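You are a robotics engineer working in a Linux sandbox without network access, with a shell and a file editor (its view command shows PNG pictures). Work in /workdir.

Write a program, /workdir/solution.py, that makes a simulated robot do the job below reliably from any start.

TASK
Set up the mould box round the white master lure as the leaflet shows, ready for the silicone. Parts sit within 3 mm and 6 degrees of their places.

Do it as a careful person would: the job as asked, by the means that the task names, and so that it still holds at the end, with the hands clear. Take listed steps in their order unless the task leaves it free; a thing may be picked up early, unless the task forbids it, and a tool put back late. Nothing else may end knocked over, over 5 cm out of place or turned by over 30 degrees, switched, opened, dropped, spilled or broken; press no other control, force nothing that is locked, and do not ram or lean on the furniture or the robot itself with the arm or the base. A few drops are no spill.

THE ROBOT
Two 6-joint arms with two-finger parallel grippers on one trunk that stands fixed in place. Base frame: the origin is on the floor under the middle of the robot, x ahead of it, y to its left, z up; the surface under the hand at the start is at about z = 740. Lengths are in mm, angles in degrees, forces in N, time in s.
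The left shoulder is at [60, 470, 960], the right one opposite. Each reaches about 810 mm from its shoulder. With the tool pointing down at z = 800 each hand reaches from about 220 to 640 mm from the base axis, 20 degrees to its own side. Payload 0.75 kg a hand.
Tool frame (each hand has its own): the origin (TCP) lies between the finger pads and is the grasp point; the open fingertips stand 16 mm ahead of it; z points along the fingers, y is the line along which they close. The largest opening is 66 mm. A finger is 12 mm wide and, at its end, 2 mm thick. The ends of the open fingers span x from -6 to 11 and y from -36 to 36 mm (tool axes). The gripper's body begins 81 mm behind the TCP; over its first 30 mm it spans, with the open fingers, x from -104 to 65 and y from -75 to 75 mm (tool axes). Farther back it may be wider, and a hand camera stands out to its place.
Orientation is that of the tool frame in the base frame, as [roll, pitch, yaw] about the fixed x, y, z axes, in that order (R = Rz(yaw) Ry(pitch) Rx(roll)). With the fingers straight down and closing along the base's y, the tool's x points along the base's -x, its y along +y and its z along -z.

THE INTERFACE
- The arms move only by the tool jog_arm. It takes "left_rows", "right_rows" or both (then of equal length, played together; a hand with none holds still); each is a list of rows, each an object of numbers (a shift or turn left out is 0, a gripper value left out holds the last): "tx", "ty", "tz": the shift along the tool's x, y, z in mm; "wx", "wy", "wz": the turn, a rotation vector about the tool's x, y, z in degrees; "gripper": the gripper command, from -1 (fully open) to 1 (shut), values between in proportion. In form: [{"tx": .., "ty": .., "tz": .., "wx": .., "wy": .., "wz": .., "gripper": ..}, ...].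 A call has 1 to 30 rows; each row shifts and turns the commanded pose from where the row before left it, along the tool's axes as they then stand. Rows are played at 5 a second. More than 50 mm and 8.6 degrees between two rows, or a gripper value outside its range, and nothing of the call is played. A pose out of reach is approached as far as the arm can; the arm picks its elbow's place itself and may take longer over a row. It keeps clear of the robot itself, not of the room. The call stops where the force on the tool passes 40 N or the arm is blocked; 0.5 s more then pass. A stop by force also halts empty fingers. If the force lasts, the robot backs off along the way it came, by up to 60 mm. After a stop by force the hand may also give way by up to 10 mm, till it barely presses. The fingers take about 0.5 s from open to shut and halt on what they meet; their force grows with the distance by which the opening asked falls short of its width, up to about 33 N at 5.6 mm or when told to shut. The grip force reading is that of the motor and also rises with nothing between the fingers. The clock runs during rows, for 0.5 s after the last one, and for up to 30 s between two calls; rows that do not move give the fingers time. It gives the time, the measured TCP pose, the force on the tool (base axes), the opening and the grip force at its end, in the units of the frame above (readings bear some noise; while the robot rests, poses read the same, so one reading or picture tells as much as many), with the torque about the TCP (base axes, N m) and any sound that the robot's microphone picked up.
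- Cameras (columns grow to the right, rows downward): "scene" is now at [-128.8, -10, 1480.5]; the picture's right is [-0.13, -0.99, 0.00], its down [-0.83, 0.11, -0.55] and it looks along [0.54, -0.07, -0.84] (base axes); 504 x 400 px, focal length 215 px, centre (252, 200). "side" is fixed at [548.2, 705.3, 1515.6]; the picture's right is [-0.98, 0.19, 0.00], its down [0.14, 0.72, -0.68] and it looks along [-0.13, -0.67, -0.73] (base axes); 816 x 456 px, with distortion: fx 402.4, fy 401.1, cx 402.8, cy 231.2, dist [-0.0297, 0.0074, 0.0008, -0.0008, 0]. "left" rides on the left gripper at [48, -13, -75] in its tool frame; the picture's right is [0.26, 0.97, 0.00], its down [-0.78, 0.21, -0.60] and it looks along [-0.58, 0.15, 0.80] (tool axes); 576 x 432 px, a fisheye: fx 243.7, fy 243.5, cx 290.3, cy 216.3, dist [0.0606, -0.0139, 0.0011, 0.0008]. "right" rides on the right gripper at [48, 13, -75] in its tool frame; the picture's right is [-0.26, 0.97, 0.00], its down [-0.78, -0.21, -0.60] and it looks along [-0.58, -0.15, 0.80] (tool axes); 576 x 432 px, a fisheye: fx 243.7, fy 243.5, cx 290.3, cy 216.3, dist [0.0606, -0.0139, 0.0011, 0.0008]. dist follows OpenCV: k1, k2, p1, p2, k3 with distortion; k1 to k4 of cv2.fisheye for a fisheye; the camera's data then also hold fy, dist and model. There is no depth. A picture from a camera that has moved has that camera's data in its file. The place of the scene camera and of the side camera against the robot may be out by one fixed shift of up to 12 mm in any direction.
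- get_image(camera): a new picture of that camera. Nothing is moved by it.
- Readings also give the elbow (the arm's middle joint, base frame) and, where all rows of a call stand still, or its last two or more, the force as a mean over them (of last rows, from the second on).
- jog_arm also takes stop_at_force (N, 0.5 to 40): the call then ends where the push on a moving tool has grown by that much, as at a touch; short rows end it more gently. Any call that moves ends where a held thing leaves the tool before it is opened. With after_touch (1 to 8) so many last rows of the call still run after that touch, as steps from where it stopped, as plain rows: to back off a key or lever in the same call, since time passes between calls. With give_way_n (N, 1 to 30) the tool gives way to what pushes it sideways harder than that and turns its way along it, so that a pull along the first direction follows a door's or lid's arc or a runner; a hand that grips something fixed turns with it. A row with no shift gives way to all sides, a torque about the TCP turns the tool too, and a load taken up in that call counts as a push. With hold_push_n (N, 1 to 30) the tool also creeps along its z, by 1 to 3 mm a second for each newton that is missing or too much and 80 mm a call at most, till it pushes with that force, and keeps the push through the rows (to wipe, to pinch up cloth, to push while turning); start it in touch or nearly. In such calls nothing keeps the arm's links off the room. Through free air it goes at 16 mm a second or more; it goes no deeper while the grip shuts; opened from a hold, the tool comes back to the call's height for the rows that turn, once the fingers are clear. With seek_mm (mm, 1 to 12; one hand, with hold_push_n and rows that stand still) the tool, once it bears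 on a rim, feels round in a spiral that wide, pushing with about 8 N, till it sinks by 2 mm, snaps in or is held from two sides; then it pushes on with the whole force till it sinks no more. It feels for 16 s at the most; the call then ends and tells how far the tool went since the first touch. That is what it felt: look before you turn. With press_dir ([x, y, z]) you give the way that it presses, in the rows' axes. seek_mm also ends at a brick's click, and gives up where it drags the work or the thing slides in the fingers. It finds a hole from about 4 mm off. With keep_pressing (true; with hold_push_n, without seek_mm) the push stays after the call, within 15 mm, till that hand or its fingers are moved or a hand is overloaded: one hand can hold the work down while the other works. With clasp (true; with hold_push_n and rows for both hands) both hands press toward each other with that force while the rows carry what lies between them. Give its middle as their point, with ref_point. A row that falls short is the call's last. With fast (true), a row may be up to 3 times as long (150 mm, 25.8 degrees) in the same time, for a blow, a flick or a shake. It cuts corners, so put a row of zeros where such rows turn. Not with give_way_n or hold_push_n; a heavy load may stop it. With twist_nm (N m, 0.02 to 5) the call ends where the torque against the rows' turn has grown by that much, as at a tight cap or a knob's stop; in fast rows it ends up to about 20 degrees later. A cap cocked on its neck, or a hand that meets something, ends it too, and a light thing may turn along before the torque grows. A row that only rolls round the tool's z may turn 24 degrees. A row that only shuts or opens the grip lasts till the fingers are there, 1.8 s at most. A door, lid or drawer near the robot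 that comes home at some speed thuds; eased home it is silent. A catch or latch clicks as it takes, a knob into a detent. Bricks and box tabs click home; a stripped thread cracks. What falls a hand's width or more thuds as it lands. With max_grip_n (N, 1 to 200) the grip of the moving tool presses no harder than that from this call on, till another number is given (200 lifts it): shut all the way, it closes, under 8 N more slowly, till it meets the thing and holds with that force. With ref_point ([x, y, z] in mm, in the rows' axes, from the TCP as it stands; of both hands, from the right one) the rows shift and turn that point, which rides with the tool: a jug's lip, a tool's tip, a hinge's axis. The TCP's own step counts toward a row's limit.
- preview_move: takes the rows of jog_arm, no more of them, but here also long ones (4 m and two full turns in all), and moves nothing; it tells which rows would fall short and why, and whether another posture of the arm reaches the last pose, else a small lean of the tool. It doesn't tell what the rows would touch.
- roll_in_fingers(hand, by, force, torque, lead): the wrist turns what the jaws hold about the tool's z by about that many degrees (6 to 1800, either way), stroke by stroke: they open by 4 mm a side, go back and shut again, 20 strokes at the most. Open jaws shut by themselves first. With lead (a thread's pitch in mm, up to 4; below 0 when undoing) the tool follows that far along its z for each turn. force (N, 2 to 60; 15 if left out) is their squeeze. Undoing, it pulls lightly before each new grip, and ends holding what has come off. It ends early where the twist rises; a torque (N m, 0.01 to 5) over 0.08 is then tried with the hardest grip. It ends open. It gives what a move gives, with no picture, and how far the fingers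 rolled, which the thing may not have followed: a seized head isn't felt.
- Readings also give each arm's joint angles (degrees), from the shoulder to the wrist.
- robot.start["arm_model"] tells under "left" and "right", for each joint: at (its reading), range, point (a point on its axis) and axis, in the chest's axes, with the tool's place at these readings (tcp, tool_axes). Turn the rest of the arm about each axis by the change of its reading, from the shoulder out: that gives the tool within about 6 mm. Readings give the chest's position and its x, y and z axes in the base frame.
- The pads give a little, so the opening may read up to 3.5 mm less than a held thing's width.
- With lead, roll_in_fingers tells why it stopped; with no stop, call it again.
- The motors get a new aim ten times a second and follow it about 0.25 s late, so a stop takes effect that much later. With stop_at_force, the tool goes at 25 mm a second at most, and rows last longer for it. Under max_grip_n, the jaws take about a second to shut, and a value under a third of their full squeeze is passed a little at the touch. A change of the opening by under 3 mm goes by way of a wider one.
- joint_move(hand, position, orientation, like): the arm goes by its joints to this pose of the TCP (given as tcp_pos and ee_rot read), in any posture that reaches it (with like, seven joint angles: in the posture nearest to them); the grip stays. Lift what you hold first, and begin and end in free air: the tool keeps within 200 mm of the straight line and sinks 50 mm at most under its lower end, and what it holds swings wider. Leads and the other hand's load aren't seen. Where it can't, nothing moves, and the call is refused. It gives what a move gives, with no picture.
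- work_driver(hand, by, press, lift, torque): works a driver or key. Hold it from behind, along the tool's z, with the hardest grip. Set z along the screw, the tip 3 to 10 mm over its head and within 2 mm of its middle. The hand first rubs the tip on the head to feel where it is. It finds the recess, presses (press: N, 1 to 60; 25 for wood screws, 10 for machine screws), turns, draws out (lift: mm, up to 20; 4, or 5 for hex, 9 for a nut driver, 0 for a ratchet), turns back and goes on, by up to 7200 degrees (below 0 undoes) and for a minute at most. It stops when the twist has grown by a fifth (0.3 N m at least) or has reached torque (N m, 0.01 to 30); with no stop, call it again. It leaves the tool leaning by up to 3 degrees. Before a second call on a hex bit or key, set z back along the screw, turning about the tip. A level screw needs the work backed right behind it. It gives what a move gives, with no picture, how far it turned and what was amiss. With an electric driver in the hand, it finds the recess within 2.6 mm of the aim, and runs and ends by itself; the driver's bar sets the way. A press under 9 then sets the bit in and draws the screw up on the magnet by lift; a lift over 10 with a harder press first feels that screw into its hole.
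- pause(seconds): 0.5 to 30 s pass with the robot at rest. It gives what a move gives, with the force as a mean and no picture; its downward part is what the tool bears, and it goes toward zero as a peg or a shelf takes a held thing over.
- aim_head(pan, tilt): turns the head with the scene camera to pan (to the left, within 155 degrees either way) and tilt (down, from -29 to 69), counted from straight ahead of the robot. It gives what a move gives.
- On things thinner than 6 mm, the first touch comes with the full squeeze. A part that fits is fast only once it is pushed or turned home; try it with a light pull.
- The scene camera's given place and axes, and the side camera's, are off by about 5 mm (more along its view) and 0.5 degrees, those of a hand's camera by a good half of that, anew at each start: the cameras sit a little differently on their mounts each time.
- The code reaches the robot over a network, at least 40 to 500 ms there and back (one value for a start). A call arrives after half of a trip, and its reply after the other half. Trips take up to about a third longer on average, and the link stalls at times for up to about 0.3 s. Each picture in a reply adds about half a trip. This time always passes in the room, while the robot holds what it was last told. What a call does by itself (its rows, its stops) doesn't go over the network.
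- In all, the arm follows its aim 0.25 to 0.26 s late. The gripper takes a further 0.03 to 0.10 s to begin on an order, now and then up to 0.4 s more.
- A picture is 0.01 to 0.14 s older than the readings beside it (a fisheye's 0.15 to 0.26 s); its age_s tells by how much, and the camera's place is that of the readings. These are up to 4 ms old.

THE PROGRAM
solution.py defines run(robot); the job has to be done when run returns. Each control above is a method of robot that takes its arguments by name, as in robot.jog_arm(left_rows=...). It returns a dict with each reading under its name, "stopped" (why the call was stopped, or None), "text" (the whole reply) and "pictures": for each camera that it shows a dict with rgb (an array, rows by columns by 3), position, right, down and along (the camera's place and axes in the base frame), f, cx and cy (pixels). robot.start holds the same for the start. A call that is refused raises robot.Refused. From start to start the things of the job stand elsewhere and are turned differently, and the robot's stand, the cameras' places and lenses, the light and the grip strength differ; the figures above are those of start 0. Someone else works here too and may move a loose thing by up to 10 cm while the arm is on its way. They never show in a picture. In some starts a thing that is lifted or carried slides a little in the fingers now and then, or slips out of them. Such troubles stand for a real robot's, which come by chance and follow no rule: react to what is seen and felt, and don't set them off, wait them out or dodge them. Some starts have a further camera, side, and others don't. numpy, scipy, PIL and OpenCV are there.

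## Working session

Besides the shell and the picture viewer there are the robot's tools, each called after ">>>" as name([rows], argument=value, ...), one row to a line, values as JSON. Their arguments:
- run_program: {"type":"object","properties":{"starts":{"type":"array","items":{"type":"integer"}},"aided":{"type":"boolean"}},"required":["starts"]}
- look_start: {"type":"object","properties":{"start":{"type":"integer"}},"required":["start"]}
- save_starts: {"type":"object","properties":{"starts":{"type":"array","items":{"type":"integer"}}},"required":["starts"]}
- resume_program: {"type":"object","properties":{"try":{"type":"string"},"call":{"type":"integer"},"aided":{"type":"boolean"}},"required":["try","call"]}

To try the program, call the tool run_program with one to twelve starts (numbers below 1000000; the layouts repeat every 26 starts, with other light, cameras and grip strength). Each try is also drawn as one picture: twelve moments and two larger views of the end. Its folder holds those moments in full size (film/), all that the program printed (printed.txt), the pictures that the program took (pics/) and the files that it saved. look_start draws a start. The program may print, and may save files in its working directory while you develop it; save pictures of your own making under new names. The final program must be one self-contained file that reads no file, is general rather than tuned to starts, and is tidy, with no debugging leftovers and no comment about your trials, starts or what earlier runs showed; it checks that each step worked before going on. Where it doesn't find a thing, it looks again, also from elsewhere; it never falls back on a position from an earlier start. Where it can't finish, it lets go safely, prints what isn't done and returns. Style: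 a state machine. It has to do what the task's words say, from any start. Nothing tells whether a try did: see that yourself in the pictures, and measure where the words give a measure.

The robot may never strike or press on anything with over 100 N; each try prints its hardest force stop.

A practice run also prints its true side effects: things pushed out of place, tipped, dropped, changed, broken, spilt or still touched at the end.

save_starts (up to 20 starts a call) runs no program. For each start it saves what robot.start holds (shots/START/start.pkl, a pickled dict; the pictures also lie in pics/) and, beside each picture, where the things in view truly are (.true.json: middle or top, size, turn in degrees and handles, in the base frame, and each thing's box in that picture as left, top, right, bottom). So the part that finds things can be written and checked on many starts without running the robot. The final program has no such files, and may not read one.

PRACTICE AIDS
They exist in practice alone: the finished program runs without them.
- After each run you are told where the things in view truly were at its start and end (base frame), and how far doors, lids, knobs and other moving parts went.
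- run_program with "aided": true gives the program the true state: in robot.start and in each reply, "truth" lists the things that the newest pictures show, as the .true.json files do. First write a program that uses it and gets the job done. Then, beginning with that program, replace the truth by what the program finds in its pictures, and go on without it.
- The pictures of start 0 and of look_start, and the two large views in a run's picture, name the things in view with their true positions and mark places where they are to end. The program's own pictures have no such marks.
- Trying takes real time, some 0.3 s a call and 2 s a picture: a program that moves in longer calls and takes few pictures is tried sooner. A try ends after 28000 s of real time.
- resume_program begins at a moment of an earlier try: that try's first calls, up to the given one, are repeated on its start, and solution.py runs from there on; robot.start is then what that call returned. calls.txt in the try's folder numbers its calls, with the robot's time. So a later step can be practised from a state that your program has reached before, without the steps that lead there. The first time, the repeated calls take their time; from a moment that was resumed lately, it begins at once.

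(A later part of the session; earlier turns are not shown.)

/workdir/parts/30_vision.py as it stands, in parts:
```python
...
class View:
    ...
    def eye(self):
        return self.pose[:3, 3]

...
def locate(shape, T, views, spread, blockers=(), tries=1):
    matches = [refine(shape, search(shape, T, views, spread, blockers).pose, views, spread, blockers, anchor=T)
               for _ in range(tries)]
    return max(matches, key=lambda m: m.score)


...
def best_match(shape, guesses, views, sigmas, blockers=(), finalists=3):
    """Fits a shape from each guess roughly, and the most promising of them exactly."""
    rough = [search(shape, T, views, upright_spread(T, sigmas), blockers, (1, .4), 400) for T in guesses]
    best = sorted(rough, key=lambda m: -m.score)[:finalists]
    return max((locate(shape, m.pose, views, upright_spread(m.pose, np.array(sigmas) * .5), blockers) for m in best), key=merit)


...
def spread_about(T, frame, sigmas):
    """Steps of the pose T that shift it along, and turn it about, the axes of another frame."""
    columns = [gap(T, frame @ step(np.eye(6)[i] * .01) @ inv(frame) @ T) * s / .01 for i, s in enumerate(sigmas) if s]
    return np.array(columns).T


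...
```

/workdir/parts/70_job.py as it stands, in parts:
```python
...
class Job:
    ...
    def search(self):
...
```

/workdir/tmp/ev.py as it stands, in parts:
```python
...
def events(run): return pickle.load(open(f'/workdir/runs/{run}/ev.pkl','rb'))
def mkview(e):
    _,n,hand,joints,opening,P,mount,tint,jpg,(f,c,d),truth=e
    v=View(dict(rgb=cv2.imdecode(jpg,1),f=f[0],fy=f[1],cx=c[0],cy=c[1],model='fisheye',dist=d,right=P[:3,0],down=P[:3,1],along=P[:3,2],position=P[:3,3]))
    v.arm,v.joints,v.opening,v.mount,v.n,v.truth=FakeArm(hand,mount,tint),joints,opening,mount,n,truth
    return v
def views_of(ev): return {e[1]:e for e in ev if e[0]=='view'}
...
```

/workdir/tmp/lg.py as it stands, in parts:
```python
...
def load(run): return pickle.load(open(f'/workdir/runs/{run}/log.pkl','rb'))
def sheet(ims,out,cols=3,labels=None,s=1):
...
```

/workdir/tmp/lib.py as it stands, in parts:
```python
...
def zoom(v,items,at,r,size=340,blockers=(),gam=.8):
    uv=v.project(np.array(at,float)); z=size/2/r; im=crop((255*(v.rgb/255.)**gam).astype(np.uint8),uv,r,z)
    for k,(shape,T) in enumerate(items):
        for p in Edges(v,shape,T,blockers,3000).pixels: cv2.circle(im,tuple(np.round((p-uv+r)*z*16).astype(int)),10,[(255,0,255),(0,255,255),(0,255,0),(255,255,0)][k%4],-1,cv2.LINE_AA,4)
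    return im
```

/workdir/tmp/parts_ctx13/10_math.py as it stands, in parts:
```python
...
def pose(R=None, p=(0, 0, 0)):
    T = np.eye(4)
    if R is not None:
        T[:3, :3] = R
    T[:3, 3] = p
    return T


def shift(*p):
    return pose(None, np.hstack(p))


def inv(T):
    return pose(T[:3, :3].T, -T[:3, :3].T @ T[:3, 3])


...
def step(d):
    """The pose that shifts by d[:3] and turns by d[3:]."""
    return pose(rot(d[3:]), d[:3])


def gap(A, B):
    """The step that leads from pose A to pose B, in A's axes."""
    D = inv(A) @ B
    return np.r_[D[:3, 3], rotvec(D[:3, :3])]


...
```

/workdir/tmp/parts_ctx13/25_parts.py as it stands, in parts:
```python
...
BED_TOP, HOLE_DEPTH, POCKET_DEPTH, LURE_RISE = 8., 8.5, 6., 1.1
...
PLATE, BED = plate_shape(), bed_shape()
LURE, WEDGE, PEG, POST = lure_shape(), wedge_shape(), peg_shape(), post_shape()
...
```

View /workdir/tmp/a.png

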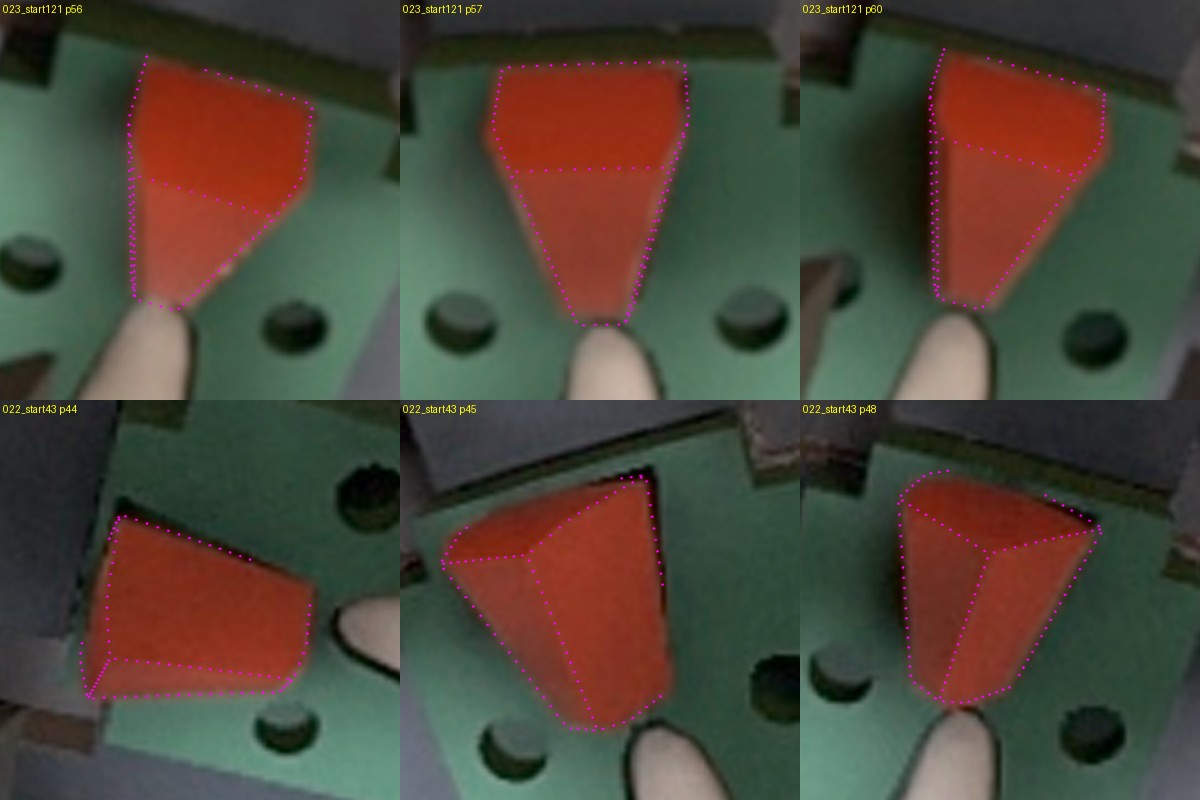

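```bash
cd /workdir; cat > tmp/w5.py <<'E'
from ev import *
import glob,os,re
for r in sorted(glob.glob('/workdir/runs/02[0-3]_start*')):
    run=os.path.basename(r); ns=[int(m.group(1)) for l in open(r+'/log.txt') for m in [re.search(r'CHECK wedge CHOOSE p(\d+)',l)] if m]
    if not ns: continue
    ev=events(run); V=views_of(ev); n=ns[-1]
    later=[k for k in V if k>n and any(e[0]=='match' and e[1]==k and e[2]=='wedge' for e in ev)]
    v=mkview(V[n]); ms=[e for e in ev if e[0]=='match' and e[1]==n and e[2]=='wedge']; e=ms[-1]
    T=v.pose@inv(e[7])@e[3]; M=v.pose@inv(e[7])@e[4]
    bed=T@inv(pose(np.eye(3),(83.9, 0, BED_TOP - POCKET_DEPTH + 9.5))); bl=[(BED,bed)]
    g=[shift(0,0,3)@T@step(np.r_[0,0,0,a,b,0]) for a in (-30,-15,0,15,30) for b in (-15,0,15)]
    m=best_match(WEDGE,g,[v],(2.5,2.5,1.5,5,5,4),bl,5)
    print(run,n,'old %.2f'%e[5],gap(T,M).round(1),'new %+.2f'%(m.score-e[5]),gap(T,m.pose).round(1))
E
python3 tmp/w5.py | sed 's/  */ /g'
```

```text
020_start26 57 old 0.69 [ 0.5 0.9 0.1 -0.3 0.1 0.1] new -0.08 [-0. 1. 2.8 1.5 -4.5 -1.5]
020_start27 62 old 0.68 [-0. -0. 0.1 -0.3 0.1 0.1] new +0.05 [-1.2 0.3 4.2 0.9 -6.8 1.6]
020_start28 44 old 0.65 [-0. 0.2 0.2 0.1 0.5 -0.9] new +0.08 [-0. -0.6 4.6 7.6 11.3 2. ]
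020_start30 62 old 0.65 [-0.3 -0.1 0.9 0.3 0.2 -0. ] new +0.02 [ 2.2 0.6 2.1 5.8 -5.8 0.3]
020_start31 54 old 0.79 [-0.3 0.3 0.2 -1.1 0.1 0.1] new -0.09 [ 1.8 -0.2 3.9 -0.1 -4.1 -0.5]
020_start34 45 old 0.75 [-0.1 0.5 0.2 0.3 0.1 -0.2] new +0.05 [-0.7 0.3 2.9 -1.9 -9.5 -1.3]
020_start35 45 old 0.74 [-0.4 -0.8 0.1 0.2 0.1 -0.2] new -0.03 [ 2.1 -0.4 2.2 -5.5 -4.4 -0.4]
020_start63 53 old 0.62 [-0.8 0.3 0.4 -0.2 -0.3 -0.3] new +0.05 [-0.3 -0.5 4.8 12.3 -3.6 1. ]
021_start21 48 old 0.54 [-0.5 -0.5 0.3 0.1 -0.2 -0.9] new +0.09 [ -0. 1.9 8.6 -19. -2.5 -1. ]
021_start23 48 old 0.68 [-0.2 0.4 0.1 0.1 -0. -0. ] new +0.03 [ 0.5 0.1 2.7 8. 0.4 -0.7]
021_start25 54 old 0.64 [-0.2 0.3 0.3 -0.4 0.2 -0.8] new +0.16 [ 0.8 -0.2 3.1 -2.1 0. -1.1]
021_start53 190 old 0.40 [ 1.5 -0.3 -0.9 0.3 1.5 0. ] new +0.55 [ 1. 1.5 -0.3 5.3 1.4 -1.8]
021_start56 45 old 0.77 [-0.5 -0.1 0.3 -0.2 -0.7 -0.4] new -0.05 [-0.4 -0.4 3.4 -0.5 -1.5 0.3]
021_start60 56 old 0.62 [-0.3 -0.1 0. -0.1 -0.5 -0.2] new +0.15 [ -0.1 0.1 2.3 7.1 -13.1 0.7]
021_start74 55 old 0.63 [-0.1 -0.3 -0. -0.3 -0. -0.2] new +0.10 [ 0.7 -0.5 1.9 -1.4 -8. -1. ]
021_start76 67 old 0.73 [-0.6 -0.3 0.5 -0.2 -0.3 0.6] new +0.03 [ 0.9 -0.5 3.5 6.9 -1.3 0.8]
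022_start36 53 old 0.62 [-0. -0.3 0.3 0.2 0.2 0.5] new -0.04 [0.6 0.1 5.4 9. 2.1 1. ]
022_start38 74 old 0.75 [ 1. -0.2 0.1 -0.2 0.5 0.5] new +0.03 [-0. 0.5 5.1 4.3 1.4 0.9]
022_start40 58 old 0.61 [0.2 0.1 0. 0. 0.1 0.3] new +0.12 [ -0.3 0.4 4.1 1.3 -12.9 1.4]
022_start43 84 old 0.62 [ 0.3 -0. 0.2 -0. -0. 0.1] new +0.03 [-0.8 -0.3 3.3 -0.5 -2.1 -0.4]
022_start46 99 old 0.67 [-0.1 -0.5 -0.1 1.1 -0.5 0.1] new +0.17 [-0. -0.3 3.3 2.4 -2. -0.2]
022_start79 58 old 0.59 [ 0.1 -0.2 0.3 -0.4 -0. -0. ] new +0.13 [ -1.3 0.3 5.2 3.6 -14.7 2.6]
022_start82 50 old 0.80 [-0.4 0.4 0.2 -0. -1. 0.3] new -0.07 [-0.5 0.3 3.4 1.7 -1.5 1.6]
022_start86 48 old 0.67 [ 0.2 -0. 0.1 -0.1 -0.1 -0.1] new +0.05 [-0.2 -0.2 2.9 -0.8 -8.1 -1.5]
023_start107 65 old 0.56 [-1.1 0.6 0.4 0.1 0.2 -0.5] new +0.14 [-0.1 -0.1 5.6 6.1 11.2 2.2]
023_start110 115 old 0.60 [ 0.2 -0.6 0.3 0.3 -0.5 -0.3] new +0.22 [ 0.1 -1. 4.4 -0.2 -1.7 0.3]
023_start116 44 old 0.68 [ 0.2 -0.3 0. 0.4 -0.2 0.5] new +0.17 [-0.9 0.5 3.2 6.1 2.5 0.2]
023_start117 45 old 0.70 [ 1.6 0.7 0.2 -0.1 0.2 -0.2] new +0.18 [-0. 0.1 2.8 -1.2 21.9 1.2]
023_start118 53 old 0.67 [0.2 0. 0.1 0.1 0. 0.2] new -0.15 [ -1. 0.7 1.7 7.4 -14.6 2.7]
023_start120 48 old 0.55 [ 0.2 -0.3 -0.1 -0. -0.4 -0. ] new +0.20 [ 1.7 -0.2 3. -3. -14.1 0.3]
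023_start121 97 old 0.60 [ 0.3 0.1 0.1 0.2 -0. -0.2] new -0.04 [-1.6 -0.6 4.2 -2.4 -1.7 -0.9]
023_start124 42 old 0.91 [-0.4 1.1 0.4 -0. -0. 0.1] new -0.09 [-0.5 0.9 3.5 3.6 1.6 2.1]
```

```bash
cd /workdir; python3 - <<'E'
import json,glob
f=glob.glob('shots/0/pics/*.true.json')[0]
d=json.load(open(f)); 
for t in (d if isinstance(d,list) else d.get('things',d)):
    if 'wedge' in str(t): print(t)
E
cat > tmp/w6.py <<'E'
from ev import *
ims,labs=[],[]
for run,n in (('023_start110',115),('023_start120',48),('022_start46',99),('021_start25',54),('023_start116',44),('023_start124',42)):
    ev=events(run); V=views_of(ev)
    v=mkview(V[n]); ms=[e for e in ev if e[0]=='match' and e[1]==n and e[2]=='wedge']; e=ms[-1]
    T=v.pose@inv(e[7])@e[3]; M=v.pose@inv(e[7])@e[4]
    bed=T@inv(pose(np.eye(3),(83.9, 0, BED_TOP - POCKET_DEPTH + 9.5))); bl=[(BED,bed)]
    ims.append(zoom(v,[],T[:3,3],36,400,bl)); labs.append('%s p%d'%(run,n))
    ims.append(zoom(v,[(WEDGE,T)],T[:3,3],36,400,bl)); labs.append('seat')
sheet(ims,'/workdir/tmp/a.png',4,labs)
E
python3 tmp/w6.py
```

```text
{'name': 'sprue wedge', 'centre': [520.0, 436.0, 750.0], 'size': [28.0, 20.0, 19.0], 'yaw': -47.0, 'tilt': 0, 'foot_top_z': [740.0, 759.0], 'box': [381, 393, 398, 410]}
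```

View /workdir/tmp/a.png

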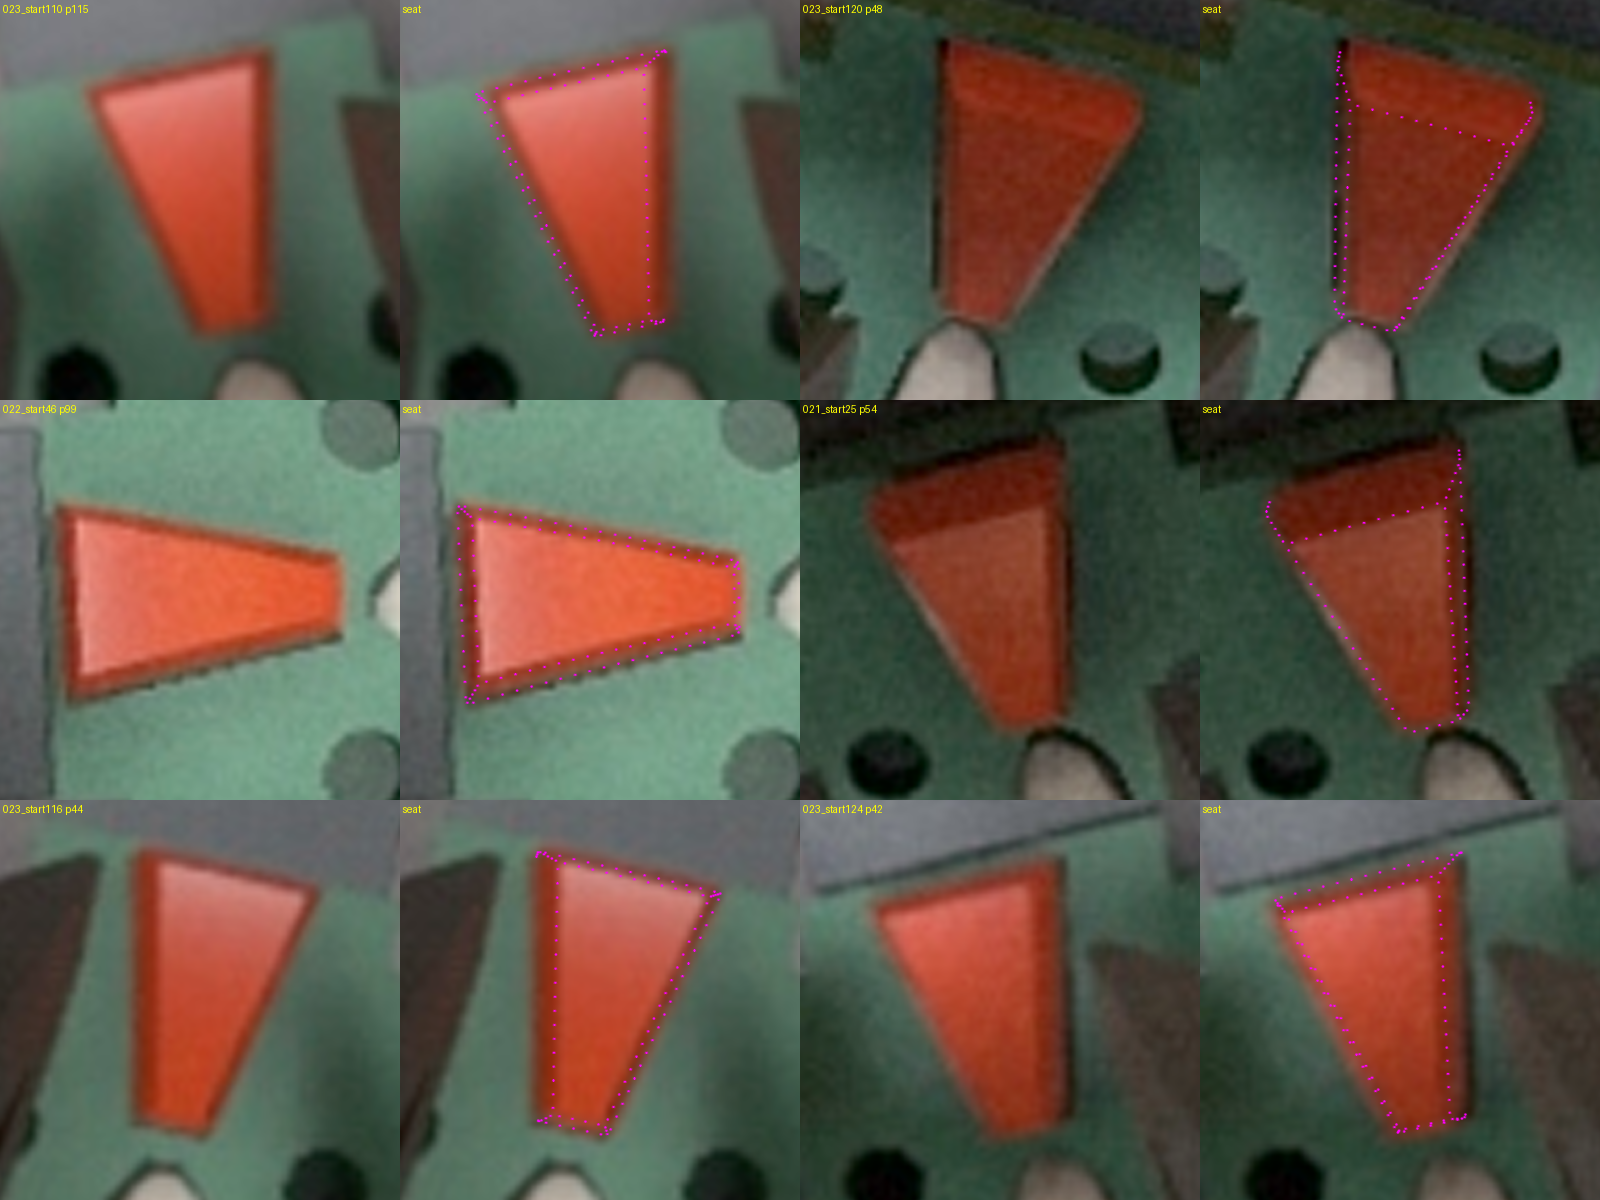

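```bash
cd /workdir; cat > tmp/w4.py <<'E'
from ev import *
for run,ns in (('023_start121',(56,57)),('022_start43',(44,45))):
    ev=events(run); V=views_of(ev); vs=[]
    for n in ns:
        v=mkview(V[n]); e=[e for e in ev if e[0]=='match' and e[1]==n and e[2]=='wedge'][0]; v.pose=e[7]; T=e[3]; vs.append(v)
    bed=T@inv(pose(np.eye(3),(83.9, 0, BED_TOP - POCKET_DEPTH + 9.5))); bl=[(BED,bed)]
    for k in range(3):
        m0=locate(WEDGE,T,vs,spread_about(T,T,(1.5,1.5,1,1.5,1.5,1.5)),bl,3)
        g=[shift(0,0,3)@T@step(np.r_[0,0,0,a,b,0]) for a in (-30,-15,0,15,30) for b in (-15,0,15)]
        m=best_match(WEDGE,g,vs,(2.5,2.5,1.5,5,5,4),bl,5)
        print(run,'old %.2f'%m0.score,gap(T,m0.pose),'new %.2f/%d'%(m.score,m.count),gap(T,m.pose))
E
python3 tmp/w4.py; grep -n "border" parts/*.py
```

```text
023_start121 old 0.47 [-4.09  0.59  1.24  0.15 -1.33 -0.86] new 0.70/224 [  0.69   1.19   4.92   1.33 -14.39  -0.33]
023_start121 old 0.45 [-4.11  0.56  1.3   0.16 -1.22 -0.72] new 0.72/224 [  0.61   1.03   4.88  -0.78 -14.13   0.21]
023_start121 old 0.47 [-4.09  0.59  1.1   0.19 -1.47 -0.92] new 0.65/204 [ -0.42   0.99   3.86  -0.79 -12.11   0.47]
022_start43 old 0.36 [-0.55  4.46  1.2  -0.41 -0.19  0.95] new 0.72/212 [ -0.32   2.84   3.86 -37.42  -5.01  -1.05]
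022_start43 old 0.38 [-0.66  4.44  1.17 -0.41 -0.2   1.2 ] new 0.72/194 [ -0.55   3.52   2.33 -35.74  -5.27  -1.11]
022_start43 old 0.36 [-0.36  4.53  1.16 -0.37 -0.12  0.79] new 0.75/208 [ -0.46   2.92   3.57 -35.69  -4.87  -0.28]
parts/20_shapes.py:105:        """Points and directions of the edges seen from the eye, and which of them border the background."""
parts/20_shapes.py:119:        border = np.r_[front[seen].min(1) < 0, np.ones(grazed.sum(), bool)]
parts/20_shapes.py:121:        return points[clear], along[clear], border[clear]
parts/30_vision.py:72:    return cv2.remap(image, pixels[..., 0], pixels[..., 1], cv2.INTER_LINEAR, borderMode=cv2.BORDER_REPLICATE)
parts/30_vision.py:79:        points, along, border = shape.outline(apply(inv(T), view.eye))
parts/30_vision.py:83:        self.view, self.points, self.border, self.count = view, points, border[keep], len(keep)
parts/57_finder.py:75:            fit = cv2.filter2D(stain, -1, inside / inside.sum() - .5 * around / around.sum(), borderType=cv2.BORDER_CONSTANT) * allowed
```

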